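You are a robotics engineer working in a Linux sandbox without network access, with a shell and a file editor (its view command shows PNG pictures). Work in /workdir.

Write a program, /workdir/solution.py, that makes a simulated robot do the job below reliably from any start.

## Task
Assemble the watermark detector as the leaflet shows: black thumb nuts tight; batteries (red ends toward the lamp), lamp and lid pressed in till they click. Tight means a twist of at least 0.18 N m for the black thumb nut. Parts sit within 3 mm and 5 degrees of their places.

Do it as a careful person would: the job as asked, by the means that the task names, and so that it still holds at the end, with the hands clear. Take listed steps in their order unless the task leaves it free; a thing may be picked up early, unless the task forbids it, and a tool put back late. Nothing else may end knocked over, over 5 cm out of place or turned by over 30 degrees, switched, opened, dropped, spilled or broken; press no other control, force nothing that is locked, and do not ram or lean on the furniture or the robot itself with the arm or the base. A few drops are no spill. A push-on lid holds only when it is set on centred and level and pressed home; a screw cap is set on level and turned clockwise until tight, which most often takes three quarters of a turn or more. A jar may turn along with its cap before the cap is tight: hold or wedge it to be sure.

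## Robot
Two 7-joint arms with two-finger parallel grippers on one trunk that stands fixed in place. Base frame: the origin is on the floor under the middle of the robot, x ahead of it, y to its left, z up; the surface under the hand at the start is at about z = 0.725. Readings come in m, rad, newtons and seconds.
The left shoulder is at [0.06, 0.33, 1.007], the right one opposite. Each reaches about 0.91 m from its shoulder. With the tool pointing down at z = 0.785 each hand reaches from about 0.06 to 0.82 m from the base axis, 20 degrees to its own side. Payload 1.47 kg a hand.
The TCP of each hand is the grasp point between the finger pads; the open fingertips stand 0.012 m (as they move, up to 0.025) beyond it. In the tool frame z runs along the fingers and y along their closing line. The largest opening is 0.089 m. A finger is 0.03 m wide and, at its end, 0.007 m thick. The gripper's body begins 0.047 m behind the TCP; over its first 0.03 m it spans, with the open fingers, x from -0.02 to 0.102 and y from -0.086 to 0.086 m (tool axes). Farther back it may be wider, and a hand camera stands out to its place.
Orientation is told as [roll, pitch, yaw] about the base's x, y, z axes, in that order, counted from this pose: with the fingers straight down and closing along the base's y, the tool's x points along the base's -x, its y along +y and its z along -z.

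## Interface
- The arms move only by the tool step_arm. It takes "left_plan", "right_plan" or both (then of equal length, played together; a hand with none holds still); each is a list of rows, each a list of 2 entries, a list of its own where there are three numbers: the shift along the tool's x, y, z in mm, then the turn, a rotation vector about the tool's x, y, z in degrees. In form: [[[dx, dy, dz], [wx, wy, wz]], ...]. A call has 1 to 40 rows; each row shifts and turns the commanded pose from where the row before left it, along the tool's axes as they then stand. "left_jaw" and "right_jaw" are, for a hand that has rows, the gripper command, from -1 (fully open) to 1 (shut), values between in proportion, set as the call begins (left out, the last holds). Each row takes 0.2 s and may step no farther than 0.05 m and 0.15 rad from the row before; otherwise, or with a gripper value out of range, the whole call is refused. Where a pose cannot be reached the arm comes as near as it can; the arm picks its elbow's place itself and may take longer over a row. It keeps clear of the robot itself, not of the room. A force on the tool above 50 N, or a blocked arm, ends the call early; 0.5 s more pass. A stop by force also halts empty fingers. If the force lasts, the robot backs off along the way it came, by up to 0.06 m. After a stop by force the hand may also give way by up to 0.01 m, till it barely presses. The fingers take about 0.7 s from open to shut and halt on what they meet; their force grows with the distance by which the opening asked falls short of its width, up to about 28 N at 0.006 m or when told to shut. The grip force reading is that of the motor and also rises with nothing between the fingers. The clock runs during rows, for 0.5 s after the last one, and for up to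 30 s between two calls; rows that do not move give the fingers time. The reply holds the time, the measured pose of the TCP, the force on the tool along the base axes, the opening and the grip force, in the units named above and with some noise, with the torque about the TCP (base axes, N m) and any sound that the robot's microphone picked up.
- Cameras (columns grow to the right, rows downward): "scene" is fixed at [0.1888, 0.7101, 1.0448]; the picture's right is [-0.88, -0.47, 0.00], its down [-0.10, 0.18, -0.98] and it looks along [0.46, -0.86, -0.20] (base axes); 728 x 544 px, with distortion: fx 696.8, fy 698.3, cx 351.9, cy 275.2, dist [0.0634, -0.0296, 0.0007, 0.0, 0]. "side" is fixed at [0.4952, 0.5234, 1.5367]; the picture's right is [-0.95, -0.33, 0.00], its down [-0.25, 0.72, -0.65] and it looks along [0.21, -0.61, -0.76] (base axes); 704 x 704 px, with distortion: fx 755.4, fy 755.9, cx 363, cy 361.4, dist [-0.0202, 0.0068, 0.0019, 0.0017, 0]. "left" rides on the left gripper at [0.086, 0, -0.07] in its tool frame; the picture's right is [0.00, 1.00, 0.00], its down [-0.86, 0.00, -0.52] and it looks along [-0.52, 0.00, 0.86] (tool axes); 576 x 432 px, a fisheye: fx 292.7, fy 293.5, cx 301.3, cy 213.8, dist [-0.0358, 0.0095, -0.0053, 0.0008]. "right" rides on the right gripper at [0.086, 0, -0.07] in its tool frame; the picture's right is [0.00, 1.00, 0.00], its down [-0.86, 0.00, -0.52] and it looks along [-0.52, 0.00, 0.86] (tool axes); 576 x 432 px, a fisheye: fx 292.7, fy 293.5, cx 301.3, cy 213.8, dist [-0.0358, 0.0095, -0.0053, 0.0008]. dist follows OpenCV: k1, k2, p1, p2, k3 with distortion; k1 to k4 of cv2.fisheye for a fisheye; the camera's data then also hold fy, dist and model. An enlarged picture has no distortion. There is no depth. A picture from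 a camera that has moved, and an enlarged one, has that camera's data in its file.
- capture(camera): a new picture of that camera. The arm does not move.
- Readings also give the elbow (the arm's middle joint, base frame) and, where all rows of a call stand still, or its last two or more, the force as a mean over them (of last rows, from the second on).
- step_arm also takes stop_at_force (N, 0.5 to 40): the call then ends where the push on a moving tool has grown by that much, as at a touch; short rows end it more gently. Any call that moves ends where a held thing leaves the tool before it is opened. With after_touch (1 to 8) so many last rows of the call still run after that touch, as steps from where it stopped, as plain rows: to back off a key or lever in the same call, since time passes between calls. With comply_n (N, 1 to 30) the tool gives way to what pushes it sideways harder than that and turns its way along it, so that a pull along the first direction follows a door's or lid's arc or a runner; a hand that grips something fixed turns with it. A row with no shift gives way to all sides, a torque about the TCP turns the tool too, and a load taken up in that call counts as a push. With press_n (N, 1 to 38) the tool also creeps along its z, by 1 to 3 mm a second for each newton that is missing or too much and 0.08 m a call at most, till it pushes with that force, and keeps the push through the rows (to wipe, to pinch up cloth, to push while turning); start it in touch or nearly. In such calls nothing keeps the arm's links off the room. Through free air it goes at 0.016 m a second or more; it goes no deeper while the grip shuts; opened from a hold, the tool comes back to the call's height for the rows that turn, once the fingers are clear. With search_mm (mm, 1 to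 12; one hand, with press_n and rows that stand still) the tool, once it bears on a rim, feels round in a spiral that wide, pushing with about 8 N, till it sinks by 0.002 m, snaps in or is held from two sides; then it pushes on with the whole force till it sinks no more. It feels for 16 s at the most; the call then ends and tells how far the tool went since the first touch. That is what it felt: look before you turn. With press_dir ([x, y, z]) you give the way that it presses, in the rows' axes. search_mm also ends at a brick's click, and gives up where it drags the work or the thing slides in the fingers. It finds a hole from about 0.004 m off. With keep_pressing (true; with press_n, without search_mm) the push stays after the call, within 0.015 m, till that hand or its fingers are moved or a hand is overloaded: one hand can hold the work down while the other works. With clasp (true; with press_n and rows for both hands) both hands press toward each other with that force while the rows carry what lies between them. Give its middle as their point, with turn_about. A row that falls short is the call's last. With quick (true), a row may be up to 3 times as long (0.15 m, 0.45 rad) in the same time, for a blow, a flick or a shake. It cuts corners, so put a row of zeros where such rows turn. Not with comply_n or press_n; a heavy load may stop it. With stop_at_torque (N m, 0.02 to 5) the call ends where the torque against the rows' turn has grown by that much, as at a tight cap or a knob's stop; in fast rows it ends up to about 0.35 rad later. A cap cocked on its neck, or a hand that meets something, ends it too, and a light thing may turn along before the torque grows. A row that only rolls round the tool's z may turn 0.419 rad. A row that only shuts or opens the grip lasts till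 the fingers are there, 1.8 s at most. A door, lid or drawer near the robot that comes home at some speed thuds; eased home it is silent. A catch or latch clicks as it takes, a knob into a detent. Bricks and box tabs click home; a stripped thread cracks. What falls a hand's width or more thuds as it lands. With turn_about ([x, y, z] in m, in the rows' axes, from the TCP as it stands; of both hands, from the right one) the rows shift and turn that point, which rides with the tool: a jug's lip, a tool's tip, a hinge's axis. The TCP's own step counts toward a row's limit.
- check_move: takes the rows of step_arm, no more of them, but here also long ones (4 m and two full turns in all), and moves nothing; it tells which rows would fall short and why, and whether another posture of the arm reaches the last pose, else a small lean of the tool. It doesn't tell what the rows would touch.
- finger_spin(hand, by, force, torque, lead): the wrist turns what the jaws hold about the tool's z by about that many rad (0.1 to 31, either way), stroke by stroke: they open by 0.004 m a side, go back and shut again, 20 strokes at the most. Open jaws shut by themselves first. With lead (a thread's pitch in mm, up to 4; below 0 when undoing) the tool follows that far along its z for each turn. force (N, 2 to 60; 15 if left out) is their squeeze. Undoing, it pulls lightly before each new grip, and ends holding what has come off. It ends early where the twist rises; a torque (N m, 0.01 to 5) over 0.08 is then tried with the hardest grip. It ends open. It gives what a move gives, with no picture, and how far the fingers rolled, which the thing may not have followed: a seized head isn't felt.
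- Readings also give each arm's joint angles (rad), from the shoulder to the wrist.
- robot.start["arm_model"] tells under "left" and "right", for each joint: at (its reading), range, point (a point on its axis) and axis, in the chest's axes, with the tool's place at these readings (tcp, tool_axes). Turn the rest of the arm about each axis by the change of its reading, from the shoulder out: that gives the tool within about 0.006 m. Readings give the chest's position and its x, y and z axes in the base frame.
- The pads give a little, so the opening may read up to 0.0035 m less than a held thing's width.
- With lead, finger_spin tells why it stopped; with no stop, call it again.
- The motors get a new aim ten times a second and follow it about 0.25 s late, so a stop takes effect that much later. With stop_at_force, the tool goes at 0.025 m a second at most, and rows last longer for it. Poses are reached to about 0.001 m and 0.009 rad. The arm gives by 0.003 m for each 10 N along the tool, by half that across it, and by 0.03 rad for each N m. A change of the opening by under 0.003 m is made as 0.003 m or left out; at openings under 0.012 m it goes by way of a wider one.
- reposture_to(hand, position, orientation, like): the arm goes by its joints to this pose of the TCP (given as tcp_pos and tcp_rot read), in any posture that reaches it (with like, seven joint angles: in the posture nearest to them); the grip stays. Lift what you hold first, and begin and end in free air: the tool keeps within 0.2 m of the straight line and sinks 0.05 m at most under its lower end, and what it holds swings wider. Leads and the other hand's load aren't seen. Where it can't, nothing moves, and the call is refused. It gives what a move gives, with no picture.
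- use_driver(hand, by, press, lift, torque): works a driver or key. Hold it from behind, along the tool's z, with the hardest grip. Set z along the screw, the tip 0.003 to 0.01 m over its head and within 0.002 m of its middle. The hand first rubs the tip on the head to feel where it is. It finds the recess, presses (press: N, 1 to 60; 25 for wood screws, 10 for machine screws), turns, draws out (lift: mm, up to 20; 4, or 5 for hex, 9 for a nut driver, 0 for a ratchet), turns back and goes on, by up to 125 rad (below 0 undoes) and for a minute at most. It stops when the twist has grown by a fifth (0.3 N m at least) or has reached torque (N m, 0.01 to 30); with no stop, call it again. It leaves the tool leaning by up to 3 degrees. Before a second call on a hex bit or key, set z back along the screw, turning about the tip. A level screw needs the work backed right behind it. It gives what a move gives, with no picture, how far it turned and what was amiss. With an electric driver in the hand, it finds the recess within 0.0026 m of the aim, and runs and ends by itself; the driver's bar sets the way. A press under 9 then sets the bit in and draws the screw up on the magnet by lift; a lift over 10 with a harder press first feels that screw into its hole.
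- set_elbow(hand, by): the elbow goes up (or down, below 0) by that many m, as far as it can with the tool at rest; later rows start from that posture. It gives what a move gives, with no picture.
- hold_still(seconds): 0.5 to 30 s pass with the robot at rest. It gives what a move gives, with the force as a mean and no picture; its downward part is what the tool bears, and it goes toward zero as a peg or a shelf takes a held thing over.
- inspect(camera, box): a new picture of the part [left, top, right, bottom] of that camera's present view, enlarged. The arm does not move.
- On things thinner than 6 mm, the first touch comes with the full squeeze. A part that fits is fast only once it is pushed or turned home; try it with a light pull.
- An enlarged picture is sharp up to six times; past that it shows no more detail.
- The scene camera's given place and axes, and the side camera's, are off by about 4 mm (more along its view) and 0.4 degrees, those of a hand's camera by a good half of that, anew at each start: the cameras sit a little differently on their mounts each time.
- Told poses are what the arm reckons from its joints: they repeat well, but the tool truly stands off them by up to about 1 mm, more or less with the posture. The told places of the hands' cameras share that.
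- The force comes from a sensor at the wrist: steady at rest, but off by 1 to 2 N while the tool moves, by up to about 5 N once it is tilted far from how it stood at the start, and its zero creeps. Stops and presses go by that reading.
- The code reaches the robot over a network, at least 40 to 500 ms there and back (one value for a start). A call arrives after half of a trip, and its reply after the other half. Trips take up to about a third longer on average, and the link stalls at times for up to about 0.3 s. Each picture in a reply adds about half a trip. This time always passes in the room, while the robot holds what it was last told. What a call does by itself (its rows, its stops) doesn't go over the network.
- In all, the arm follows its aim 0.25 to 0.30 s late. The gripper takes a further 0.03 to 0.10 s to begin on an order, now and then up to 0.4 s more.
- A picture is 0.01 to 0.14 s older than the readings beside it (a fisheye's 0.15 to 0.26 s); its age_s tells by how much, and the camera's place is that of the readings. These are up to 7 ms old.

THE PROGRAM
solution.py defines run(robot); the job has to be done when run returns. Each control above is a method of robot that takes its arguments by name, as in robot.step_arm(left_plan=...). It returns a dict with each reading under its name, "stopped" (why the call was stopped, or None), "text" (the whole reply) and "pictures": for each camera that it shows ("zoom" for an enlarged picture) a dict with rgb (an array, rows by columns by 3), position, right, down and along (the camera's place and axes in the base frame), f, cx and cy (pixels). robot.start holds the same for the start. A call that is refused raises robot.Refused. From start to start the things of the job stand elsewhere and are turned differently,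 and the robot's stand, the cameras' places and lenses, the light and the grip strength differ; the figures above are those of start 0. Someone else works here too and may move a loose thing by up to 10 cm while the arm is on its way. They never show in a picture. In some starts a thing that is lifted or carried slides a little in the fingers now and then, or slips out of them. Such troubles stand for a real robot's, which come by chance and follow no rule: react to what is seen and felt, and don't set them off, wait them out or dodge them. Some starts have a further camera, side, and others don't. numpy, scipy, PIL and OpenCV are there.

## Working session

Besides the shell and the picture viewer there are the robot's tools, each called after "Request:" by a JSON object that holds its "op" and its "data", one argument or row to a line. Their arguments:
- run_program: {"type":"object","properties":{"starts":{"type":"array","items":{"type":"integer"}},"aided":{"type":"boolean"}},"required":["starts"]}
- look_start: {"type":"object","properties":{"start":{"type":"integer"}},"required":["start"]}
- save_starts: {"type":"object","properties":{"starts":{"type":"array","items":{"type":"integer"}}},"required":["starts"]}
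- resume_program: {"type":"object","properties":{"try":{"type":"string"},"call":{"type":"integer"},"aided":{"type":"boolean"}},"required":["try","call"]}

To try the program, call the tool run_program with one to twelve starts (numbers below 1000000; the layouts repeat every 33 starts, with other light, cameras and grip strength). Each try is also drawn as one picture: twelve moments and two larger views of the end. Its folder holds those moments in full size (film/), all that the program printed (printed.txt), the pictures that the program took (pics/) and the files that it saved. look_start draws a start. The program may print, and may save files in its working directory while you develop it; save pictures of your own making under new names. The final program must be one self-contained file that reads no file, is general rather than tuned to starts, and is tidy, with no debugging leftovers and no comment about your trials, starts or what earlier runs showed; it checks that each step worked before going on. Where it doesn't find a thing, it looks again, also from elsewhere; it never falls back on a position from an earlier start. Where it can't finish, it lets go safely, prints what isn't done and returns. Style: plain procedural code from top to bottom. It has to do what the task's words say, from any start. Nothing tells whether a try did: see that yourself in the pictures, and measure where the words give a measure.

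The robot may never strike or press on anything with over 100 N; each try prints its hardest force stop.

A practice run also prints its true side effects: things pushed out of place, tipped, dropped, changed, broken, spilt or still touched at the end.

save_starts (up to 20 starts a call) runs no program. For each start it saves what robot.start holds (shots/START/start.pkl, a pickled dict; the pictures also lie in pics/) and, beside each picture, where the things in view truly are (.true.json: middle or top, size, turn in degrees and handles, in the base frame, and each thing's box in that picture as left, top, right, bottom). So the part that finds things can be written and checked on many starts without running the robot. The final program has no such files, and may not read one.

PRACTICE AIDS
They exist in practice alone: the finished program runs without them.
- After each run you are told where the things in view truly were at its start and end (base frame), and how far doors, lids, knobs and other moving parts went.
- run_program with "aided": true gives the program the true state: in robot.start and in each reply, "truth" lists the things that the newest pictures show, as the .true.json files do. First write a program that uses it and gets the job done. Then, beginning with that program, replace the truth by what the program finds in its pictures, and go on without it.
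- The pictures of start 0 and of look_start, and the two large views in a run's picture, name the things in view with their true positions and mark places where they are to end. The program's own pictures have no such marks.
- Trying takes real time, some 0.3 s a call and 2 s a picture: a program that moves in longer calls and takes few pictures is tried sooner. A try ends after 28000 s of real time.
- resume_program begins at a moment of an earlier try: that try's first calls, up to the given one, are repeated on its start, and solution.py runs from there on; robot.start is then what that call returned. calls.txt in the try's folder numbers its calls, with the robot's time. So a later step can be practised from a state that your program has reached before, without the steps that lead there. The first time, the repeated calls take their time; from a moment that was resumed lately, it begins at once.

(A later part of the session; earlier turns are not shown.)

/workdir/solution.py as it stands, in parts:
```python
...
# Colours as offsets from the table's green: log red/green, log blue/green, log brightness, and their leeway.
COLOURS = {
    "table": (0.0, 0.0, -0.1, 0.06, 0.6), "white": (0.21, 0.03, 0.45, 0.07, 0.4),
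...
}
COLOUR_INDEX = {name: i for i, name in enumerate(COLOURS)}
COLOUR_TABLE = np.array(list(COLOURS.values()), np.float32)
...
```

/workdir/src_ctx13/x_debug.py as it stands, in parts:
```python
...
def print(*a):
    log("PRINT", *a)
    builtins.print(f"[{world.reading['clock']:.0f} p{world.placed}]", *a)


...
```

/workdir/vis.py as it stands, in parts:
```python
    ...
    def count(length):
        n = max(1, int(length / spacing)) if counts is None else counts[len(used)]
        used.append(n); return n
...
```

```bash
cd /workdir && sed -n 1560,2020p solution.py
```

```text
                                  for r in (0.7, 1.4) for k in (3, 4, 2, 0, 5, 1)]) - (0.2, 0)
ROLL, PITCH, NUT_GAP, OVER_NUT = 2.5, 1 * MM, 36 * MM, 21.8 * MM
ATTEMPTS = 14
TIGHT = 0.235  # N m: the twist asked for, with a margin


def forget(part):
    world.last_seen = part.pose[:3, 3]
    world.loose = [other for other in world.loose if other is not part]


def turned_fit(thing, T, view, others):
    """The fit of the thing near T; it is taken to lie another way round only if that fits clearly better."""
    fits = [judge(thing, T @ turn, [view], (3, 3, 1, 1, 1, 3), others) for turn in look_alikes(thing)]
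    return best_of(fits) if best_of(fits)[1] > fits[0][1] + 0.08 else fits[0]


def misses(part):
    """How often a part has been tried where this one lies."""
    return sum(norm(part.pose[:3, 3] - place) < 20 * MM for place in world.tries)


def sight(hand, part):
    """Brings the part's pose up to date from close by; less is asked of one that has been found there again.
    One that leans keeps its lean, which a single view can't tell from its mirror image."""
    thing, before = part.thing, part.pose
    others, restings = assembly(world.placed) + companions(thing, before), RESTINGS[thing.name]
    if thing.name in world.handled:
        restings = [shifted(before, before[:3, 3] * [-1, -1, 0])] if np.abs(before[2, :3]).max() > 0.999 else []
    view = look(hand, before[:3, 3], norm(thing.half) + 15 * MM)
    T, score = judge(thing, before, [view], (10, 10, 0.2, 0.3, 0.3, 10), others)
    anew, better = recognise(thing, before[:2, 3], view, restings)
    if thing.name in world.handled:
        anew, better = best_of([(anew, better), turned_fit(thing, T, view, others)])
    if better > score + 0.05:
        T, score = judge(thing, anew, [view], (3, 3, 0.2, 0.3, 0.3, 3), others)
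    T = min((T @ turn for turn in symmetries(thing)), key=lambda other: norm(other - before))
    moved = untwist(inv(before) @ T)
    changed = norm(moved[:3]) > 12 * MM or norm(moved[3:]) > 16 * DEG or abs(T[2, 3] - before[2, 3]) > 2.5 * MM
    if score < (SURE + 0.1 if changed else FAINT / misses(part)):
        forget(part)
        raise Trouble(f"the {thing.name} is not where it was")
    part.pose = T
    note_stand(thing, T)
    if changed:
        raise Trouble(f"the {thing.name} lies otherwise than it seemed")


def close_on(hand, target, width, spare, name, thin=False):
    """Comes down on the thing, feeling its way, and grips it. For a thin thing the tips go right down to the table."""
    up = unit(UP - target[2, 1] * target[:3, 1])
    glide(hand, straight(world.aim[hand], shifted(target, up * 0.03), 0.02), width + spare)
    if move(hand, shifted(target, up * MM), 0.005, stop_at_force=6, settle=1):
        raise Trouble(f"the fingers met something on the way down to the {name}")
    home_in(hand, target, 0.7 * MM, 3)
    if norm(tool(hand)[:3, 3] - target[:3, 3]) > 6 * MM:
        raise Trouble(f"the {hand} hand does not reach the {name}")
    if thin:
        play(hand, [], width + 4 * MM, settle=2)
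        lower(hand, 7 * MM, 2.5, 0.001)
    play(hand, [], 0.0, settle=1)
    if abs(opening(hand) - width) > 2.5 * MM:
        raise Trouble(f"the fingers did not close on the {name}")


def let_go(hand, gap):
    play(hand, [], gap, settle=2)
    world.held = None
    rise(hand, 0.04)


def pick(way):
    """Grips the part and lifts it. One that the fingers keep missing is looked for anew."""
    hand, part = way.hand, way.part
    world.tries.append(part.pose[:3, 3])
    if misses(part) == 3:
        world.handled.add(part.thing.name)
        forget(part)
        raise Trouble(f"the {part.thing.name} can't be gripped as it seems to lie")
    use(hand)
    travel(hand, shifted(part.pose @ way.grip, UP * 0.05), min(way.width + 30 * MM, WIDE_OPEN))
    sight(hand, part)
    world.handled.add(part.thing.name)
    flat = flattened(part.thing, part.pose)
    thin = flat[2, 3] + half_height(part.thing, flat) < TABLE + 7.5 * MM
    world.failed.append(part.pose @ way.grip)
    close_on(hand, part.pose @ way.grip, way.width, SPARE, part.thing.name, thin)
    off = untwist(inv(tool(hand)) @ part.pose @ way.grip)
    way.held = way.gripped = twist(off * [1, 0, 1, 0, 1, 0]) @ inv(way.grip)
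    world.held, world.tries, world.failed = way, [], []
    glide(hand, straight(world.aim[hand], shifted(world.aim[hand], UP * 0.02), 0.005))


def set_down(way, goal):
    hand = way.hand
    use(hand)
    travel(hand, shifted(goal @ inv(way.held), UP * 0.025))
    if not lower(hand, 0.035, 4, 0.003):
        raise Trouble(f"the {way.part.thing.name} did not come to rest on the table")
    way.part.pose = on_table(way.part.thing, levelled(shifted(goal, (tool(hand) @ way.held - goal)[:3, 3])))
    let_go(hand, way.width + SPARE)


def put_aside(way):
    """Sets the held part down on a free spot of the table, as nearly upright as the hand can."""
    part = way.part
    goals = np.array([free_places(part, side) for side in sides(part.thing)])
    costs = np.array([10 * quarter_turns(part.thing, side) + np.arange(goals.shape[1]) * 0.002 for side in goals[:, 0]])
    goals, tools = goals.reshape(-1, 4, 4), goals.reshape(-1, 4, 4) @ inv(way.held)
    costs = costs.ravel() + lean_cost(tools) - 3 * np.minimum(tips_over_table(tools, way.width) / MM, 0)
    room = clearance(tools, way.width + SPARE, surroundings(part) + assembly(world.placed))
    costs += effort(tools)[HANDS.index(way.hand)] + crowding(room, 2 * MM)
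    if not np.isfinite(costs).any():
        raise Trouble(f"there is no place to set the {part.thing.name} down")
    set_down(way, goals[costs.argmin()])


def slide_base(way):
    """Draws the base over the table to its new place."""
    hand, others = way.hand, assembly(world.placed)[1:]
    use(hand)
    travel(hand, shifted(world.base @ way.grip, UP * 0.07), WIDE_OPEN)
    fit_base(look(hand, apply(world.base, UP * PLATE * MM), 0.11), others)
    start = world.base
    close_on(hand, start @ way.grip, way.width, 10 * MM, BASE.name)
    stopped = play(hand, [between(start, way.goal, share) @ way.grip for share in np.arange(1, 37) / 36], settle=2)
    T = tool(hand) @ inv(way.grip)
    world.base = pose((T[0, 3], T[1, 3], TABLE), heading(T))
    world.covered |= maximum_filter(footprint(assembly(0)), 11)
    let_go(hand, way.width + 10 * MM)
    rise(hand, 0.03, WIDE_OPEN)
    fit_base(look(hand, apply(world.base, UP * PLATE * MM), 0.11), assembly(world.placed)[1:])
    if stopped:
        raise Trouble("the base did not slide freely")


def shove(number, part):
    """Pushes a part that can't be gripped where it lies; afterwards it and the base are looked at anew."""
    way = shoving(number, part)
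    world.handled.add(part.thing.name)
    if way is None:
        forget(part)
        raise Trouble(f"no hand can get at the {part.thing.name}")
    hand = way.hand
    calibrate(hand)
    use(hand)
    travel(hand, shifted(way.start, UP * 0.05), 0.0)
    part.pose, world.calibrated, world.tries = shifted(part.pose, way.shift / 2), [], []
    forget(part)
    if lower(hand, 0.053 if tips_over_table(way.start, 0.0) < 2 * MM else 0.05, 4, 0.003):
        move(hand, shifted(world.aim[hand], UP * 0.8 * MM))
    move(hand, shifted(world.aim[hand], way.shift), 0.004, stop_at_force=12, settle=1)
    move(hand, shifted(world.aim[hand], -unit(way.shift) * 4 * MM))
    rise(hand, 0.05)


def in_seat(number, T):
    """Whether the part at T lies in its seat, pressed home or not."""
    step, off = STEPS[number], off_seat(number, T)
    return (norm(off[:2]) < 2 * MM and abs(off[2]) < (step.rest + 2.5) * MM
            and norm(off[3:5]) < (5 + step.rest) * DEG and abs(off[5]) < 16 * DEG)


def count_in(part):
    world.loose = [other for other in world.loose if other is not part]
    world.handled.discard(part.thing.name)
    world.placed += 1


def count_out(number):
    world.placed, world.last_seen = number, (world.base @ seat_of(STEPS[number]))[:3, 3]
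    world.handled.add(STEPS[number].thing.name)


def bring(number):
    """Gets the part for this step into its seat. Of two alike, one that has fallen onto the base goes first."""
    thing = STEPS[number].thing
    for _ in range(8):
        find([BASE, thing])
        parts = [part for part in world.loose if part.thing is thing]
        parts = [part for part in parts if over_base(part.pose[:3, 3])] or parts
        for part in parts:
            if in_seat(number, part.pose) and misses(part) < 4:
                return count_in(part)
        way = choose(number, parts)
        if way and misses(way.part) < 5:
            calibrate(way.hand)
            pick(way)
            if way.goal is None:
                return insert(number, way)
            set_down(way, way.goal)
            continue
        slide = None if way or over_base(parts[0].pose[:3, 3]) else better_place(number)
        if slide:
            slide_base(slide)
        else:
            shove(number, way.part if way else parts[0])
    raise Trouble(f"the {thing.name} does not get to its place")


def measure(number, way):
    """Sees the held part and the base in one picture; the part may have slid in the fingers."""
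    hand, thing, others = way.hand, way.part.thing, assembly(number)
    T, axes = tool(hand) @ way.held, tool(hand)[:3, :3]
    view = look(hand, (T[:3, 3] + (world.base @ way.seat)[:3, 3]) / 2, 0.065)
    fit_base(view, others[1:] + [(thing.solids, T)])
    T, score = judge(thing, T, [view], (2, 1, 0.3, 0.5, 1, 0.5), others, axes)
    slides = [judge(thing, shifted(tool(hand) @ way.gripped, axes[:, 2] * dz * MM), [view], (1.5, 1, 4, 0.5, 6, 0.5),
                    others, axes) for dz in (-4, 0, 4, 8)]
    slid, better = max(slides, key=lambda found: found[1] * (1 - 0.02 * norm(found[0][:3, 3] - T[:3, 3]) / MM))
    if max(score, better) > 0.05:
        way.held = inv(tool(hand)) @ (slid if better > max(1.12 * score, score + 0.03) else T)


def insert(number, way):
    """Lowers the held part into its seat, and tries a little to the side where it catches on the rim."""
    hand, step = way.hand, STEPS[number]

    def above(height, nudge=(0, 0)):
        return shifted(world.base @ way.seat @ inv(way.held), np.r_[nudge, height] * MM)

    travel(hand, above(step.rim + 30))
    measure(number, way)
    glide(hand, straight(world.aim[hand], above(step.rim + 10), 0.01))
    measure(number, way)
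    for nudge in NUDGES:
        move(hand, above(step.rim + 3), 0.004, settle=2, stop_at_force=10)
        if opening(hand) < way.width - 3 * MM:
            break
        measure(number, way)
        home_in(hand, above(step.rim + 2.5, nudge))
        lower(hand, (step.rim - step.rest + 5) * MM)
        if tool(hand)[2, 3] < above(step.rest + 2 + (step.thing is BATTERY))[2, 3]:
            let_go(hand, letting_go(way.width))
            return count_in(way.part)
        glide(hand, straight(world.aim[hand], at_height(world.aim[hand], above(step.rim + 3)[2, 3]), 0.004))
    raise Trouble(f"the {step.thing.name} does not go into its seat")


def telling_viewpoints(hand, thing, T, others):
    """The poses from which the hand sees much of the thing's outline, the nearest first."""
    targets, lens = viewpoints(hand, T[:3, 3], 0.19), world.lens[hand]
    cameras = [SimpleNamespace(lens=lens, rgb=lens["rgb"], camera=at @ world.camera_in_tool[hand]) for at in targets]
    counts = np.array([outline(thing, T, camera, others).count for camera in cameras])
    return sorted((at for at, count in zip(targets, counts) if count >= 0.7 * counts.max()),
                  key=lambda at: abs(roll_of(hand, at) - last_joint(hand)))


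def seat_height(number):
    """Looks at the part that was put in last, and gives how far above its seat it is. If it is not there, it counts as
    loose again, unless it is a nut that has been turned on its thread."""
    step, thing, point = STEPS[number], STEPS[number].thing, (world.base @ seat_of(STEPS[number]))[:3, 3]
    hand = max(HANDS, key=lambda h: len(viewpoints(h, point, 0.19)) + 12 * (h == world.active))
    use(hand)
    targets = telling_viewpoints(hand, thing, world.base @ seat_of(step), assembly(number))
    for target in targets[::1 + len(targets) // 3]:
        travel(hand, target, WIDE_OPEN)
        view = look(hand, point, 0.075)
        fit_base(view, assembly(number + 1)[1:])
        seat = world.base @ seat_of(step)
        T, score = best_of(judge(thing, shifted(seat, UP * dz * MM), [view], (0.3, 0.3, 3, 2, 2, 1), assembly(number))
                           for dz in np.arange(0, step.rest + 3.1, 3))
        right_way_round = score > 0.8 * turned_fit(thing, T, view, assembly(number))[1]
        if in_seat(number, T) and right_way_round and credible(thing, T, score) > SURE:
            return T[2, 3] - point[2]
    T, score = examine(hand, thing, point[:2], number)
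    if score > FAINT and in_seat(number, T):
        return T[2, 3] - point[2]
    if number not in world.fastened:
        count_out(number)
        if score > SURE:
            remember(thing, T)
    raise Trouble(f"the {thing.name} does not sit in its place")


def press(number):
    """Presses the part home with the closed fingertips until it clicks."""
    step = STEPS[number]
    top = np.array(step.seat) * MM + UP * step.thing.half[2]
    grips = np.array([tips_at(top, yaw * DEG, tilt, 0.0, 0.5 * MM) for yaw in range(0, 360, 90) for tilt in TILTS[:5]])
    tools = world.base @ grips
    costs = effort(tools) + 3 * lean_cost(tools) + crowding(clearance(grips, 0.0, built(number)), 1.5 * MM)
    way = cheapest(costs + 0.05 * norm(tools - tool(world.active), axis=(1, 2)), SimpleNamespace(target=tools))
    if way is None:
        raise Trouble(f"no hand can press on the {step.thing.name}")
    calibrate(way.hand)
    use(way.hand)
    travel(way.hand, shifted(way.target, UP * 0.02), 0.0)
    for force in (20, 33):
        home_in(way.hand, shifted(way.target, UP * (step.rest + 3) * MM), 0.7 * MM, 3)
        lower(way.hand, (step.rest + 6 + 0.5 * force) * MM, force, 0.001)
        glide(way.hand, straight(world.aim[way.hand], shifted(way.target, UP * 0.012), 0.005))
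        if any("snap" in line or "click" in line for line in world.heard):
            return
    if seat_height(number) > 0.7 * MM:
        count_out(number)
        world.tries += [world.last_seen] * 2
        raise Trouble(f"the {step.thing.name} has not clicked home")


def turn(hand, by, row=0.41, **options):
    """Rolls the tool about its axis; going forward it sinks with the thread."""
    count = int(abs(by) / row) + 1
    whole = np.array([0, 0, max(by, 0) / (2 * np.pi) * PITCH, 0, 0, by])
    return play(hand, [world.aim[hand] @ twist(whole * (i + 1) / count) for i in range(count)], **options)


def twist_felt(hand):
    return world.reading[hand + "_torque"][2]


def see_posts(hand):
    fit_base(look(hand, apply(world.base, np.array([POCKET - 20, 0, PLATE]) * MM), 0.085), assembly(world.placed)[1:])


def stroke(hand, angle, gently):
    """Turns the gripped nut till the angle or the wrist's range is used up, the fingers begin to slide down it, or it
    is tight. The hand bears on it, so that the base stays put. Gives the angle turned and whether it is tight."""
    first, level, tight = last_joint(hand), tool(hand)[2, 3], False
    last = min(first + angle, ROLL)
    move(hand, shifted(world.aim[hand], -UP * (3 if gently else 1) * MM), settle=2)
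    while not tight and last_joint(hand) < last - 0.2 and tool(hand)[2, 3] > level - 1.5 * MM:
        by, row = (min(last - last_joint(hand), 0.6), 0.101) if gently else (last - last_joint(hand), 0.41)
        stopped = turn(hand, by, row, settle=2, stop_at_torque=float(np.clip(TIGHT - twist_felt(hand), 0.1, 0.3)))
        if stopped and "torque" not in world.reading["stopped"]:
            raise Trouble(f"the turning was stopped ({world.reading['stopped']})")
        tight = stopped or twist_felt(hand) > TIGHT - 0.02
        if not tight and twist_felt(hand) > 0.08:
            see_posts(hand)
    move(hand, at_height(world.aim[hand], tool(hand)[2, 3]))
    return last_joint(hand) - first, tight


def screw(number, height, turns, gently):
    """Turns the nut down its post, stroke by stroke. Gives the angle turned and whether it ended tight."""
    def over_nut(hand, angle):
        left = max(height - angle / (2 * np.pi) * PITCH, 0)
        return rolled(hand, (world.base @ seat_of(STEPS[number]))[:3, 3] + UP * (left + OVER_NUT), -UP, -ROLL)

    way = cheapest(np.diag(effort(np.array([over_nut(hand, 0) for hand in HANDS])))[:, None], SimpleNamespace())
    if way is None:
        raise Trouble("no hand can turn the nut")
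    hand, turned = way.hand, 0.0
    calibrate(hand)
    use(hand)
    travel(hand, shifted(over_nut(hand, 0), UP * 0.04), 0.06)
    see_posts(hand)
    close_on(hand, over_nut(hand, 0), 2 * NUT.half[0], 10 * MM, NUT.name)
    world.fastened.add(number)
    for _ in range(12):
        angle, tight = stroke(hand, turns * 2 * np.pi - turned, gently)
        turned += angle
        if tight or turned > turns * 2 * np.pi - 0.5:
            break
        play(hand, [], NUT_GAP, settle=1)
        turn(hand, -ROLL - last_joint(hand))
        move(hand, at_height(world.aim[hand], over_nut(hand, turned)[2, 3]), settle=1)
        play(hand, [], 0.0, settle=1)
    let_go(hand, NUT_GAP)
    return turned, tight


def run_down(number):
    """Runs the nut down its post till it is nearly on the frame."""
    for _ in range(3):
        height = seat_height(number)
        if height < 2.2 * MM:
            return
        screw(number, height, min(height / PITCH - 1, 5), False)
    raise Trouble("the nut does not run down its post")


def tighten(numbers):
    """Tightens the nuts by turns, so that the frame stays level, until neither gives any more."""
    for round_ in range(8):
        turned, tight = screw(numbers[round_ % 2], 1.5 * MM * (round_ < 2), 4, True)
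        if not tight:
            raise Trouble("the nut does not get tight")
        if round_ >= 2 and turned < 0.45:
            return
    raise Trouble("the nuts keep giving way")


def carry_out(number):
    step = STEPS[number]
    if world.placed <= number:
        bring(number)
    find([BASE])
    if step.thing is NUT:
        run_down(number)
        if STEPS[number - 1].thing is NUT:
            tighten((number, number - 1))
    else:
        seat_height(number)
        if step.clicks:
            press(number)
    world.tries, world.heard = [], []


def recover():
    """Frees the hand after trouble: a part that it still holds is set down, one that it has lost is looked for."""
    way, hand = world.held, world.held.hand if world.held else world.active
    world.aim = {side: tool(side) for side in HANDS}
    play(hand, [], settle=4)
    if way and opening(hand) < 2 * MM:
        way.part.pose, world.held = tool(hand), None
        forget(way.part)
    if world.held is None:
        play(hand, [], opening(hand) + 8 * MM, settle=2)
    rise(hand, max(TRAVEL - tool(hand)[2, 3], 0))
    if world.held:
        find([BASE])
        put_aside(way)


def persist(work, *arguments):
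    """Tries the work again after each trouble, up to a limit; tells whether it got done."""
    for attempt in range(ATTEMPTS):
        try:
            if attempt:
                recover()
            work(*arguments)
            return True
        except (Trouble, world.robot.Refused, ValueError) as trouble:
            print("Trouble:", trouble)
    return False


def prepare():
    """Finds the base and the parts, and draws the base to where the hands can work on it."""
    for place in OVERVIEW:
        look_for(*place, 0.38)
    find([BASE])
    try:
        find(missing())
    except Trouble as trouble:
        print("So far", trouble)
    for _ in range(2):
        way = better_place(0)
        if way:
            calibrate(way.hand)
            slide_base(way)


def clear_hands():
    for hand in HANDS:
        park(hand)


def run(robot):
    begin(robot)
    done = 0
    if persist(prepare):
        while done < len(STEPS) and persist(carry_out, done):
            done += 1
    if done < len(STEPS):
        print("Not done:", ", ".join(step.thing.name for step in STEPS[done:]))
        persist(recover)
    else:
        print("The detector is assembled.")
    persist(clear_hands)
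```

```bash
cd /workdir && python3 - <<'E'
import ast,re,collections
src=open('solution.py').read()
t=ast.parse(src)
names=collections.Counter(n.id for n in ast.walk(t) if isinstance(n,ast.Name) and isinstance(n.ctx,ast.Load))
defs=[]
for n in t.body:
    if isinstance(n,(ast.FunctionDef,ast.ClassDef)): defs.append(n.name)
    elif isinstance(n,ast.Assign):
        for x in n.targets:
            defs+= [y.id for y in ast.walk(x) if isinstance(y,ast.Name)]
    elif isinstance(n,(ast.Import,ast.ImportFrom)):
        defs+=[(a.asname or a.name) for a in n.names]
print([d for d in defs if not names[d]])
for f in ast.walk(t):
    if isinstance(f,ast.FunctionDef):
        st={n.id for n in ast.walk(f) if isinstance(n,ast.Name) and isinstance(n.ctx,ast.Store)}|{a.arg for a in f.args.args}
        ld={n.id for n in ast.walk(f) if isinstance(n,ast.Name) and isinstance(n.ctx,ast.Load)}
        u=st-ld-{'_'}
        if u: print(f.name,u)
for c in re.findall(r'"(\w+)": \(', src[src.index('COLOURS = {'):src.index('COLOUR_INDEX =')]):
    if src.count('"%s"'%c)<2: print('colour',c)
E
cp solution.py final_054.py; rm -rf src_ctx14; cp -r src src_ctx14
```

```text
['run']
```

Request:
{"op": "run_program", "data": {
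  "starts": [257,258,259,260,261,262,263,264,265,266,267,268]
}}

```text
start 257: the program ran to its end; ended at 1198 s after 572 calls; force stops 0; side effects: none; picture: runs/054_start257/film.png
truly, at the start (base frame, m): detector base middle [0.582, -0.09, 0.758], turned 179.0 degrees; stamp plate middle [0.407, -0.169, 0.729], turned -60.0 degrees; clear acrylic block middle [0.596, -0.389, 0.735], turned -82.0 degrees; blue clamp frame middle [0.625, -0.286, 0.74], turned -118.0 degrees; green filter slide middle [0.645, 0.02, 0.756], turned -93.0 degrees; black thumb nut middle [0.732, -0.36, 0.731], turned -52.0 degrees; black thumb nut middle [0.503, -0.407, 0.731], turned 15.0 degrees; orange lamp plug middle [0.542, 0.053, 0.741], turned -38.0 degrees; battery middle [0.651, 0.169, 0.736], turned -81.0 degrees; battery middle [0.702, 0.177, 0.736], turned -81.0 degrees; grey battery lid middle [0.453, 0.068, 0.734], turned 36.0 degrees; filter holder middle [0.645, 0.02, 0.735], turned -3.0 degrees; battery rest middle [0.676, 0.173, 0.729], turned -81.0 degrees; frame rest middle [0.625, -0.286, 0.731], turned -118.0 degrees; orange index tab middle [0.47, -0.505, 0.738], turned -99.0 degrees; purple index tab middle [0.545, -0.505, 0.738], turned -81.0 degrees
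truly, at the end (base frame, m): detector base middle [0.581, -0.09, 0.758], turned 179.0 degrees; stamp plate middle [0.519, -0.089, 0.751], turned -1.0 degrees; clear acrylic block middle [0.519, -0.089, 0.765], turned -1.0 degrees; blue clamp frame middle [0.518, -0.089, 0.778], turned 179.0 degrees; green filter slide middle [0.558, -0.089, 0.768], turned -1.0 degrees; black thumb nut middle [0.517, -0.126, 0.787], turned -98.0 degrees; black thumb nut middle [0.519, -0.052, 0.787], turned -65.0 degrees; orange lamp plug middle [0.581, -0.09, 0.763], turned 179.0 degrees; battery middle [0.643, -0.082, 0.754], turned 178.0 degrees; battery middle [0.642, -0.101, 0.754], turned 178.0 degrees; grey battery lid middle [0.643, -0.092, 0.758], turned 179.0 degrees; orange index tab middle [0.47, -0.505, 0.738], turned -99.0 degrees; green index tab middle [0.47, -0.57, 0.738], turned -88.0 degrees; purple index tab middle [0.545, -0.505, 0.738], turned -81.0 degrees; red index tab middle [0.545, -0.57, 0.738], turned -83.0 degrees; comb rail middle [0.54, -0.643, 0.759], turned 0.0 degrees
Trouble: the fingers did not close on the stamp plate
Trouble: the stamp plate is not where it was
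Trouble: the right hand was stopped on its way (stopped in row 5 (right hand): the held thing left the tool; the commanded pose is now the measured one)
The detector is assembled.

start 258: the program ran to its end; ended at 932 s after 511 calls; force stops 0; side effects: none; picture: runs/054_start258/film.png
truly, at the start (base frame, m): detector base middle [0.583, -0.127, 0.758], turned 153.0 degrees; stamp plate middle [0.552, -0.306, 0.729], turned -66.0 degrees; clear acrylic block middle [0.53, -0.409, 0.735], turned -100.0 degrees; blue clamp frame middle [0.748, -0.349, 0.74], turned -86.0 degrees; green filter slide middle [0.759, -0.028, 0.756], turned -92.0 degrees; black thumb nut middle [0.753, -0.213, 0.731], turned 71.0 degrees; black thumb nut middle [0.684, -0.416, 0.731], turned -12.0 degrees; orange lamp plug middle [0.587, 0.075, 0.741], turned -47.0 degrees; battery middle [0.72, 0.174, 0.736], turned -109.0 degrees; battery middle [0.769, 0.156, 0.736], turned -109.0 degrees; grey battery lid middle [0.509, 0.034, 0.734], turned -157.0 degrees; frame rest middle [0.748, -0.349, 0.731], turned -86.0 degrees; orange index tab middle [0.57, -0.555, 0.738], turned -99.0 degrees; purple index tab middle [0.645, -0.555, 0.738], turned -81.0 degrees
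truly, at the end (base frame, m): detector base middle [0.583, -0.107, 0.758], turned -117.0 degrees; stamp plate middle [0.555, -0.163, 0.751], turned 63.0 degrees; clear acrylic block middle [0.555, -0.163, 0.765], turned 63.0 degrees; blue clamp frame middle [0.556, -0.163, 0.778], turned -117.0 degrees; green filter slide middle [0.573, -0.128, 0.768], turned -117.0 degrees; black thumb nut middle [0.588, -0.18, 0.787], turned 12.0 degrees; black thumb nut middle [0.522, -0.146, 0.787], turned 12.0 degrees; orange lamp plug middle [0.583, -0.107, 0.763], turned -117.0 degrees; battery middle [0.62, -0.057, 0.754], turned -117.0 degrees; battery middle [0.603, -0.048, 0.754], turned -117.0 degrees; grey battery lid middle [0.611, -0.052, 0.756], turned -117.0 degrees; orange index tab middle [0.57, -0.555, 0.738], turned -99.0 degrees; green index tab middle [0.57, -0.62, 0.738], turned -88.0 degrees; purple index tab middle [0.645, -0.555, 0.738], turned -81.0 degrees; red index tab middle [0.645, -0.62, 0.738], turned -83.0 degrees; comb rail middle [0.64, -0.693, 0.759], turned 0.0 degrees
The detector is assembled.

start 259: the program ran to its end; ended at 915 s after 513 calls; force stops 0; side effects: none; picture: runs/054_start259/film.png
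truly, at the start (base frame, m): detector base middle [0.537, 0.057, 0.758], turned -144.0 degrees; stamp plate middle [0.483, -0.115, 0.729], turned -50.0 degrees; clear acrylic block middle [0.618, -0.261, 0.735], turned -117.0 degrees; blue clamp frame middle [0.658, -0.172, 0.74], turned -72.0 degrees; green filter slide middle [0.729, 0.248, 0.756], turned -78.0 degrees; black thumb nut middle [0.66, -0.331, 0.731], turned -140.0 degrees; black thumb nut middle [0.715, -0.031, 0.731], turned 99.0 degrees; orange lamp plug middle [0.697, 0.17, 0.741], turned -48.0 degrees; battery middle [0.543, 0.292, 0.736], turned -63.0 degrees; battery middle [0.589, 0.316, 0.736], turned -63.0 degrees; grey battery lid middle [0.715, 0.073, 0.734], turned 28.0 degrees; battery rest middle [0.565, 0.304, 0.729], turned -63.0 degrees; frame rest middle [0.658, -0.172, 0.731], turned -72.0 degrees; filter holder middle [0.729, 0.248, 0.735], turned 12.0 degrees
truly, at the end (base frame, m): detector base middle [0.536, 0.055, 0.758], turned -144.0 degrees; stamp plate middle [0.486, 0.018, 0.751], turned 36.0 degrees; clear acrylic block middle [0.486, 0.018, 0.765], turned 36.0 degrees; blue clamp frame middle [0.486, 0.017, 0.778], turned 37.0 degrees; green filter slide middle [0.517, 0.041, 0.768], turned -144.0 degrees; black thumb nut middle [0.464, 0.048, 0.787], turned 75.0 degrees; black thumb nut middle [0.507, -0.012, 0.787], turned -73.0 degrees; orange lamp plug middle [0.536, 0.055, 0.763], turned -144.0 degrees; battery middle [0.58, 0.099, 0.754], turned -144.0 degrees; battery middle [0.592, 0.083, 0.754], turned -144.0 degrees; grey battery lid middle [0.586, 0.091, 0.756], turned 36.0 degrees; green index tab middle [0.52, -0.47, 0.738], turned -88.0 degrees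; orange index tab middle [0.52, -0.405, 0.738], turned -99.0 degrees; comb rail middle [0.59, -0.543, 0.759], turned 0.0 degrees; red index tab middle [0.595, -0.47, 0.738], turned -83.0 degrees; purple index tab middle [0.595, -0.405, 0.738], turned -81.0 degrees
The detector is assembled.

start 260: the program ran to its end; ended at 1038 s after 567 calls; force stops 0; side effects: none; picture: runs/054_start260/film.png
truly, at the start (base frame, m): detector base middle [0.658, -0.099, 0.758], turned 133.0 degrees; stamp plate middle [0.463, -0.184, 0.729], turned -115.0 degrees; clear acrylic block middle [0.494, -0.349, 0.735], turned -98.0 degrees; blue clamp frame middle [0.676, -0.325, 0.74], turned -75.0 degrees; green filter slide middle [0.728, 0.096, 0.756], turned -126.0 degrees; black thumb nut middle [0.56, -0.343, 0.731], turned -62.0 degrees; black thumb nut middle [0.713, -0.433, 0.731], turned 48.0 degrees; orange lamp plug middle [0.53, 0.119, 0.741], turned -81.0 degrees; battery middle [0.593, 0.227, 0.736], turned -108.0 degrees; battery middle [0.643, 0.211, 0.736], turned -108.0 degrees; grey battery lid middle [0.49, -0.056, 0.734], turned -127.0 degrees; battery rest middle [0.617, 0.219, 0.729], turned -108.0 degrees; filter holder middle [0.728, 0.096, 0.735], turned -36.0 degrees; orange index tab middle [0.52, -0.505, 0.738], turned -99.0 degrees
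truly, at the end (base frame, m): detector base middle [0.601, -0.017, 0.758], turned 102.0 degrees; stamp plate middle [0.588, 0.044, 0.751], turned -78.0 degrees; clear acrylic block middle [0.588, 0.044, 0.765], turned -78.0 degrees; blue clamp frame middle [0.589, 0.044, 0.778], turned -77.0 degrees; green filter slide middle [0.596, 0.006, 0.768], turned 102.0 degrees; black thumb nut middle [0.624, 0.052, 0.787], turned 30.0 degrees; black thumb nut middle [0.552, 0.036, 0.787], turned 105.0 degrees; orange lamp plug middle [0.601, -0.016, 0.763], turned 102.0 degrees; battery middle [0.606, -0.079, 0.754], turned 103.0 degrees; battery middle [0.624, -0.075, 0.754], turned 102.0 degrees; grey battery lid middle [0.615, -0.077, 0.756], turned -78.0 degrees; orange index tab middle [0.52, -0.505, 0.738], turned -99.0 degrees; green index tab middle [0.52, -0.57, 0.738], turned -88.0 degrees; purple index tab middle [0.595, -0.505, 0.738], turned -81.0 degrees; red index tab middle [0.595, -0.57, 0.738], turned -83.0 degrees; comb rail middle [0.59, -0.643, 0.759], turned 0.0 degrees
Trouble: the stamp plate is not where it was
Trouble: the right hand was stopped on its way (stopped in row 3 (right hand): the held thing left the tool; the commanded pose is now the measured one)
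Trouble: the right hand was stopped on its way (stopped in row 22 (right hand): the held thing left the tool; the commanded pose is now the measured one)
The detector is assembled.

start 261: the program ran to its end; ended at 920 s after 505 calls; force stops 0; side effects: none; picture: runs/054_start261/film.png
truly, at the start (base frame, m): detector base middle [0.702, -0.023, 0.758], turned -96.0 degrees; stamp plate middle [0.523, -0.156, 0.729], turned -77.0 degrees; clear acrylic block middle [0.676, -0.19, 0.735], turned -86.0 degrees; blue clamp frame middle [0.783, -0.189, 0.74], turned -72.0 degrees; green filter slide middle [0.766, 0.181, 0.756], turned -80.0 degrees; black thumb nut middle [0.605, -0.176, 0.731], turned -36.0 degrees; black thumb nut middle [0.668, -0.279, 0.731], turned -7.0 degrees; orange lamp plug middle [0.669, 0.169, 0.741], turned -73.0 degrees; battery middle [0.67, 0.263, 0.736], turned -93.0 degrees; battery middle [0.722, 0.26, 0.736], turned -93.0 degrees; grey battery lid middle [0.52, -0.051, 0.734], turned 100.0 degrees; orange index tab middle [0.57, -0.455, 0.738], turned -99.0 degrees; purple index tab middle [0.645, -0.455, 0.738], turned -81.0 degrees; frame rest middle [0.783, -0.189, 0.731], turned -72.0 degrees; blue index tab middle [0.72, -0.455, 0.738], turned -98.0 degrees; green index tab middle [0.57, -0.52, 0.738], turned -88.0 degrees
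truly, at the end (base frame, m): detector base middle [0.642, -0.007, 0.758], turned -96.0 degrees; stamp plate middle [0.635, -0.07, 0.751], turned -96.0 degrees; clear acrylic block middle [0.636, -0.069, 0.765], turned -96.0 degrees; blue clamp frame middle [0.635, -0.069, 0.778], turned -95.0 degrees; green filter slide middle [0.64, -0.031, 0.768], turned -96.0 degrees; black thumb nut middle [0.673, -0.073, 0.787], turned 179.0 degrees; black thumb nut middle [0.599, -0.066, 0.787], turned -117.0 degrees; orange lamp plug middle [0.642, -0.008, 0.763], turned -96.0 degrees; battery middle [0.658, 0.053, 0.754], turned -96.0 degrees; battery middle [0.639, 0.055, 0.754], turned -96.0 degrees; grey battery lid middle [0.648, 0.054, 0.756], turned 84.0 degrees; orange index tab middle [0.57, -0.455, 0.738], turned -99.0 degrees; green index tab middle [0.57, -0.52, 0.738], turned -88.0 degrees; purple index tab middle [0.645, -0.455, 0.738], turned -81.0 degrees; red index tab middle [0.645, -0.52, 0.738], turned -83.0 degrees; comb rail middle [0.64, -0.593, 0.759], turned 0.0 degrees
The detector is assembled.

start 262: the program ran to its end; ended at 920 s after 512 calls; force stops 0; side effects: none; picture: runs/054_start262/film.png
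truly, at the start (base frame, m): detector base middle [0.6, 0.04, 0.758], turned 63.0 degrees; stamp plate middle [0.528, -0.21, 0.729], turned -107.0 degrees; clear acrylic block middle [0.529, -0.298, 0.735], turned -127.0 degrees; blue clamp frame middle [0.67, -0.179, 0.74], turned -63.0 degrees; green filter slide middle [0.642, 0.204, 0.756], turned -85.0 degrees; black thumb nut middle [0.414, -0.009, 0.731], turned 156.0 degrees; black thumb nut middle [0.681, -0.263, 0.731], turned -130.0 degrees; orange lamp plug middle [0.555, 0.225, 0.741], turned -40.0 degrees; battery middle [0.701, 0.291, 0.736], turned -100.0 degrees; battery middle [0.752, 0.281, 0.736], turned -100.0 degrees; grey battery lid middle [0.439, 0.119, 0.734], turned 15.0 degrees; frame rest middle [0.67, -0.179, 0.731], turned -63.0 degrees; orange index tab middle [0.47, -0.405, 0.738], turned -99.0 degrees; purple index tab middle [0.545, -0.405, 0.738], turned -81.0 degrees; blue index tab middle [0.62, -0.405, 0.738], turned -98.0 degrees; green index tab middle [0.47, -0.47, 0.738], turned -88.0 degrees
truly, at the end (base frame, m): detector base middle [0.577, 0.022, 0.758], turned 93.0 degrees; stamp plate middle [0.573, 0.084, 0.751], turned -87.0 degrees; clear acrylic block middle [0.573, 0.084, 0.765], turned -86.0 degrees; blue clamp frame middle [0.572, 0.085, 0.778], turned -86.0 degrees; green filter slide middle [0.576, 0.045, 0.768], turned 93.0 degrees; black thumb nut middle [0.61, 0.086, 0.787], turned 113.0 degrees; black thumb nut middle [0.536, 0.082, 0.787], turned 27.0 degrees; orange lamp plug middle [0.577, 0.022, 0.763], turned 93.0 degrees; battery middle [0.59, -0.039, 0.754], turned 93.0 degrees; battery middle [0.571, -0.04, 0.754], turned 93.0 degrees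; grey battery lid middle [0.581, -0.04, 0.756], turned 93.0 degrees; green index tab middle [0.47, -0.47, 0.738], turned -88.0 degrees; orange index tab middle [0.47, -0.405, 0.738], turned -99.0 degrees; comb rail middle [0.54, -0.543, 0.759], turned 0.0 degrees; red index tab middle [0.545, -0.47, 0.738], turned -83.0 degrees; purple index tab middle [0.545, -0.405, 0.738], turned -81.0 degrees
The detector is assembled.

start 263: the program ran to its end; ended at 977 s after 501 calls; force stops 0; side effects: none; picture: runs/054_start263/film.png
truly, at the start (base frame, m): detector base middle [0.552, 0.049, 0.758], turned -177.0 degrees; stamp plate middle [0.486, -0.151, 0.729], turned -109.0 degrees; clear acrylic block middle [0.595, -0.306, 0.735], turned -79.0 degrees; blue clamp frame middle [0.643, -0.221, 0.74], turned -115.0 degrees; green filter slide middle [0.666, 0.154, 0.756], turned -87.0 degrees; black thumb nut middle [0.409, 0.009, 0.731], turned -11.0 degrees; black thumb nut middle [0.593, -0.13, 0.731], turned -37.0 degrees; orange lamp plug middle [0.568, 0.167, 0.741], turned -84.0 degrees; battery middle [0.641, 0.224, 0.736], turned -59.0 degrees; battery middle [0.686, 0.251, 0.736], turned -59.0 degrees; grey battery lid middle [0.495, 0.22, 0.734], turned 161.0 degrees; frame rest middle [0.643, -0.221, 0.731], turned -115.0 degrees; orange index tab middle [0.47, -0.455, 0.738], turned -99.0 degrees; purple index tab middle [0.545, -0.455, 0.738], turned -82.0 degrees; battery rest middle [0.663, 0.237, 0.729], turned -59.0 degrees; filter holder middle [0.666, 0.154, 0.735], turned 3.0 degrees
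truly, at the end (base frame, m): detector base middle [0.55, 0.05, 0.758], turned -178.0 degrees; stamp plate middle [0.488, 0.047, 0.751], turned -178.0 degrees; clear acrylic block middle [0.488, 0.047, 0.765], turned 2.0 degrees; blue clamp frame middle [0.487, 0.048, 0.778], turned 2.0 degrees; green filter slide middle [0.527, 0.048, 0.768], turned -178.0 degrees; black thumb nut middle [0.489, 0.01, 0.787], turned -154.0 degrees; black thumb nut middle [0.486, 0.084, 0.787], turned -112.0 degrees; orange lamp plug middle [0.55, 0.05, 0.763], turned -178.0 degrees; battery middle [0.612, 0.042, 0.754], turned -178.0 degrees; battery middle [0.611, 0.061, 0.754], turned -178.0 degrees; grey battery lid middle [0.612, 0.052, 0.756], turned -178.0 degrees; orange index tab middle [0.47, -0.455, 0.738], turned -99.0 degrees; green index tab middle [0.47, -0.52, 0.738], turned -88.0 degrees; purple index tab middle [0.545, -0.455, 0.738], turned -82.0 degrees; red index tab middle [0.545, -0.52, 0.738], turned -83.0 degrees; comb rail middle [0.54, -0.593, 0.759], turned 0.0 degrees
The detector is assembled.

start 264: the program ran to its end; ended at 1125 s after 584 calls; force stops 0; side effects: none; picture: runs/054_start264/film.png
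truly, at the start (base frame, m): detector base middle [0.709, -0.027, 0.758], turned 61.0 degrees; stamp plate middle [0.616, -0.217, 0.729], turned -77.0 degrees; clear acrylic block middle [0.681, -0.345, 0.735], turned -122.0 degrees; blue clamp frame middle [0.719, -0.244, 0.74], turned -86.0 degrees; green filter slide middle [0.753, 0.146, 0.756], turned -100.0 degrees; black thumb nut middle [0.537, -0.147, 0.731], turned -176.0 degrees; black thumb nut middle [0.508, 0.021, 0.731], turned -127.0 degrees; orange lamp plug middle [0.591, 0.143, 0.741], turned -43.0 degrees; battery middle [0.721, 0.258, 0.736], turned -118.0 degrees; battery middle [0.767, 0.234, 0.736], turned -118.0 degrees; grey battery lid middle [0.511, 0.117, 0.734], turned 26.0 degrees; frame rest middle [0.719, -0.244, 0.731], turned -86.0 degrees; orange index tab middle [0.57, -0.455, 0.738], turned -99.0 degrees
truly, at the end (base frame, m): detector base middle [0.601, -0.011, 0.758], turned 108.0 degrees; stamp plate middle [0.582, 0.049, 0.751], turned -72.0 degrees; clear acrylic block middle [0.582, 0.049, 0.765], turned -72.0 degrees; blue clamp frame middle [0.581, 0.049, 0.778], turned -72.0 degrees; green filter slide middle [0.594, 0.012, 0.768], turned -72.0 degrees; black thumb nut middle [0.547, 0.037, 0.787], turned -149.0 degrees; black thumb nut middle [0.617, 0.06, 0.787], turned -128.0 degrees; orange lamp plug middle [0.601, -0.011, 0.763], turned 107.0 degrees; battery middle [0.629, -0.066, 0.754], turned 108.0 degrees; battery middle [0.611, -0.072, 0.754], turned 108.0 degrees; grey battery lid middle [0.62, -0.069, 0.756], turned 108.0 degrees; orange index tab middle [0.57, -0.455, 0.738], turned -99.0 degrees; green index tab middle [0.57, -0.52, 0.738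], turned -88.0 degrees; purple index tab middle [0.645, -0.455, 0.738], turned -82.0 degrees; red index tab middle [0.645, -0.52, 0.738], turned -83.0 degrees; comb rail middle [0.64, -0.593, 0.759], turned 0.0 degrees
The detector is assembled.

start 265: the program ran to its end; ended at 1155 s after 581 calls; force stops 0; side effects: none; picture: runs/054_start265/film.png
truly, at the start (base frame, m): detector base middle [0.687, -0.065, 0.758], turned -70.0 degrees; stamp plate middle [0.57, -0.269, 0.729], turned -87.0 degrees; clear acrylic block middle [0.581, -0.35, 0.735], turned -120.0 degrees; blue clamp frame middle [0.709, -0.32, 0.74], turned -116.0 degrees; green filter slide middle [0.762, 0.109, 0.756], turned -108.0 degrees; black thumb nut middle [0.912, -0.363, 0.731], turned -142.0 degrees; black thumb nut middle [0.77, -0.217, 0.731], turned -145.0 degrees; orange lamp plug middle [0.665, 0.118, 0.741], turned -77.0 degrees; battery middle [0.657, 0.235, 0.736], turned -96.0 degrees; battery middle [0.709, 0.23, 0.736], turned -96.0 degrees; grey battery lid middle [0.523, 0.052, 0.734], turned -156.0 degrees; frame rest middle [0.709, -0.32, 0.731], turned -116.0 degrees; purple index tab middle [0.645, -0.505, 0.738], turned -81.0 degrees; orange index tab middle [0.57, -0.505, 0.738], turned -99.0 degrees; blue index tab middle [0.72, -0.505, 0.738], turned -98.0 degrees; red index tab middle [0.645, -0.57, 0.738], turned -83.0 degrees
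truly, at the end (base frame, m): detector base middle [0.645, -0.026, 0.758], turned -85.0 degrees; stamp plate middle [0.651, -0.088, 0.751], turned -85.0 degrees; clear acrylic block middle [0.651, -0.088, 0.765], turned -85.0 degrees; blue clamp frame middle [0.65, -0.088, 0.778], turned -84.0 degrees; green filter slide middle [0.647, -0.05, 0.768], turned -85.0 degrees; black thumb nut middle [0.687, -0.085, 0.787], turned -168.0 degrees; black thumb nut middle [0.614, -0.092, 0.787], turned -151.0 degrees; orange lamp plug middle [0.645, -0.026, 0.763], turned -85.0 degrees; battery middle [0.63, 0.034, 0.754], turned -85.0 degrees; battery middle [0.649, 0.036, 0.754], turned -85.0 degrees; grey battery lid middle [0.64, 0.035, 0.758], turned 95.0 degrees; orange index tab middle [0.57, -0.505, 0.738], turned -99.0 degrees; green index tab middle [0.57, -0.57, 0.738], turned -88.0 degrees; purple index tab middle [0.645, -0.505, 0.738], turned -81.0 degrees; red index tab middle [0.645, -0.57, 0.738], turned -83.0 degrees; comb rail middle [0.64, -0.643, 0.759], turned 0.0 degrees
Trouble: the black thumb nut is not where it was
Trouble: the right hand was stopped on its way (stopped in row 16 (right hand): the held thing left the tool; the commanded pose is now the measured one)
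Trouble: the green filter slide lies otherwise than it seemed
The detector is assembled.

start 266: the program ran to its end; ended at 1088 s after 503 calls; force stops 0; side effects: none; picture: runs/054_start266/film.png
truly, at the start (base frame, m): detector base middle [0.685, 0.091, 0.758], turned -148.0 degrees; stamp plate middle [0.589, -0.06, 0.729], turned -114.0 degrees; clear acrylic block middle [0.505, -0.138, 0.735], turned -106.0 degrees; blue clamp frame middle [0.719, -0.178, 0.74], turned -93.0 degrees; green filter slide middle [0.797, 0.265, 0.756], turned -76.0 degrees; black thumb nut middle [0.582, -0.164, 0.731], turned -97.0 degrees; black thumb nut middle [0.676, -0.045, 0.731], turned 112.0 degrees; orange lamp plug middle [0.647, 0.218, 0.741], turned -85.0 degrees; battery middle [0.757, 0.337, 0.736], turned -93.0 degrees; battery middle [0.809, 0.335, 0.736], turned -93.0 degrees; grey battery lid middle [0.507, -0.003, 0.734], turned -118.0 degrees; orange index tab middle [0.57, -0.355, 0.738], turned -99.0 degrees; frame rest middle [0.719, -0.178, 0.731], turned -93.0 degrees; purple index tab middle [0.645, -0.355, 0.738], turned -82.0 degrees
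truly, at the end (base frame, m): detector base middle [0.641, 0.089, 0.758], turned -134.0 degrees; stamp plate middle [0.597, 0.044, 0.751], turned 46.0 degrees; clear acrylic block middle [0.598, 0.044, 0.765], turned 46.0 degrees; blue clamp frame middle [0.597, 0.044, 0.778], turned 46.0 degrees; green filter slide middle [0.625, 0.072, 0.768], turned 46.0 degrees; black thumb nut middle [0.571, 0.07, 0.787], turned 49.0 degrees; black thumb nut middle [0.624, 0.018, 0.787], turned -119.0 degrees; orange lamp plug middle [0.641, 0.088, 0.763], turned -134.0 degrees; battery middle [0.677, 0.139, 0.754], turned -134.0 degrees; battery middle [0.691, 0.126, 0.754], turned -135.0 degrees; grey battery lid middle [0.684, 0.133, 0.756], turned -134.0 degrees; green index tab middle [0.57, -0.42, 0.738], turned -88.0 degrees; orange index tab middle [0.57, -0.355, 0.738], turned -99.0 degrees; comb rail middle [0.64, -0.493, 0.759], turned 0.0 degrees; comb rail middle [0.64, -0.537, 0.759], turned 0.0 degrees; red index tab middle [0.645, -0.42, 0.738], turned -83.0 degrees
The detector is assembled.

start 267: the program ran to its end; ended at 981 s after 496 calls; force stops 0; side effects: none; picture: runs/054_start267/film.png
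truly, at the start (base frame, m): detector base middle [0.579, 0.066, 0.758], turned -151.0 degrees; stamp plate middle [0.526, -0.17, 0.729], turned -80.0 degrees; clear acrylic block middle [0.501, -0.288, 0.735], turned -63.0 degrees; blue clamp frame middle [0.634, -0.163, 0.74], turned -80.0 degrees; green filter slide middle [0.667, 0.214, 0.756], turned -92.0 degrees; black thumb nut middle [0.431, -0.022, 0.731], turned 10.0 degrees; black thumb nut middle [0.563, -0.335, 0.731], turned -175.0 degrees; orange lamp plug middle [0.561, 0.246, 0.741], turned -53.0 degrees; battery middle [0.621, 0.323, 0.736], turned -105.0 degrees; battery middle [0.672, 0.309, 0.736], turned -105.0 degrees; grey battery lid middle [0.406, 0.29, 0.734], turned 31.0 degrees; frame rest middle [0.634, -0.163, 0.731], turned -80.0 degrees; battery rest middle [0.646, 0.316, 0.729], turned -105.0 degrees; orange index tab middle [0.47, -0.405, 0.738], turned -99.0 degrees; filter holder middle [0.667, 0.214, 0.735], turned -2.0 degrees; purple index tab middle [0.545, -0.405, 0.738], turned -81.0 degrees
truly, at the end (base frame, m): detector base middle [0.578, 0.065, 0.758], turned -151.0 degrees; stamp plate middle [0.523, 0.035, 0.751], turned -151.0 degrees; clear acrylic block middle [0.523, 0.034, 0.765], turned -151.0 degrees; blue clamp frame middle [0.523, 0.035, 0.778], turned 30.0 degrees; green filter slide middle [0.557, 0.053, 0.768], turned 29.0 degrees; black thumb nut middle [0.541, 0.002, 0.787], turned -97.0 degrees; black thumb nut middle [0.505, 0.067, 0.787], turned 112.0 degrees; orange lamp plug middle [0.578, 0.065, 0.763], turned -151.0 degrees; battery middle [0.627, 0.103, 0.754], turned -151.0 degrees; battery middle [0.636, 0.086, 0.754], turned -151.0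 degrees; grey battery lid middle [0.632, 0.095, 0.756], turned -151.0 degrees; green index tab middle [0.47, -0.47, 0.738], turned -88.0 degrees; orange index tab middle [0.47, -0.405, 0.738], turned -99.0 degrees; comb rail middle [0.54, -0.543, 0.759], turned 0.0 degrees; red index tab middle [0.545, -0.47, 0.738], turned -83.0 degrees; purple index tab middle [0.545, -0.405, 0.738], turned -81.0 degrees
The detector is assembled.

start 268: the program ran to its end; ended at 892 s after 490 calls; force stops 0; side effects: none; picture: runs/054_start268/film.png
truly, at the start (base frame, m): detector base middle [0.592, 0.015, 0.758], turned -75.0 degrees; stamp plate middle [0.509, -0.162, 0.729], turned -72.0 degrees; clear acrylic block middle [0.49, -0.242, 0.735], turned -74.0 degrees; blue clamp frame middle [0.65, -0.16, 0.74], turned -101.0 degrees; green filter slide middle [0.664, 0.214, 0.756], turned -87.0 degrees; black thumb nut middle [0.415, -0.009, 0.731], turned 179.0 degrees; black thumb nut middle [0.777, -0.231, 0.731], turned -75.0 degrees; orange lamp plug middle [0.443, 0.068, 0.741], turned -65.0 degrees; battery middle [0.621, 0.298, 0.736], turned -81.0 degrees; battery middle [0.672, 0.306, 0.736], turned -81.0 degrees; grey battery lid middle [0.411, 0.209, 0.734], turned 47.0 degrees; orange index tab middle [0.47, -0.405, 0.738], turned -99.0 degrees; frame rest middle [0.65, -0.16, 0.731], turned -101.0 degrees; purple index tab middle [0.545, -0.405, 0.738], turned -81.0 degrees; filter holder middle [0.664, 0.214, 0.735], turned 3.0 degrees; green index tab middle [0.47, -0.47, 0.738], turned -88.0 degrees
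truly, at the end (base frame, m): detector base middle [0.591, 0.013, 0.758], turned -76.0 degrees; stamp plate middle [0.606, -0.047, 0.751], turned -76.0 degrees; clear acrylic block middle [0.606, -0.047, 0.765], turned -76.0 degrees; blue clamp frame middle [0.605, -0.047, 0.778], turned -75.0 degrees; green filter slide middle [0.596, -0.01, 0.768], turned -76.0 degrees; black thumb nut middle [0.57, -0.056, 0.787], turned 179.0 degrees; black thumb nut middle [0.642, -0.039, 0.787], turned 10.0 degrees; orange lamp plug middle [0.591, 0.013, 0.763], turned -76.0 degrees; battery middle [0.567, 0.071, 0.754], turned -76.0 degrees; battery middle [0.586, 0.076, 0.754], turned -77.0 degrees; grey battery lid middle [0.576, 0.073, 0.756], turned 104.0 degrees; green index tab middle [0.47, -0.47, 0.738], turned -88.0 degrees; orange index tab middle [0.47, -0.405, 0.738], turned -99.0 degrees; comb rail middle [0.54, -0.543, 0.759], turned 0.0 degrees; red index tab middle [0.545, -0.47, 0.738], turned -83.0 degrees; purple index tab middle [0.545, -0.405, 0.738], turned -81.0 degrees
The detector is assembled.
```

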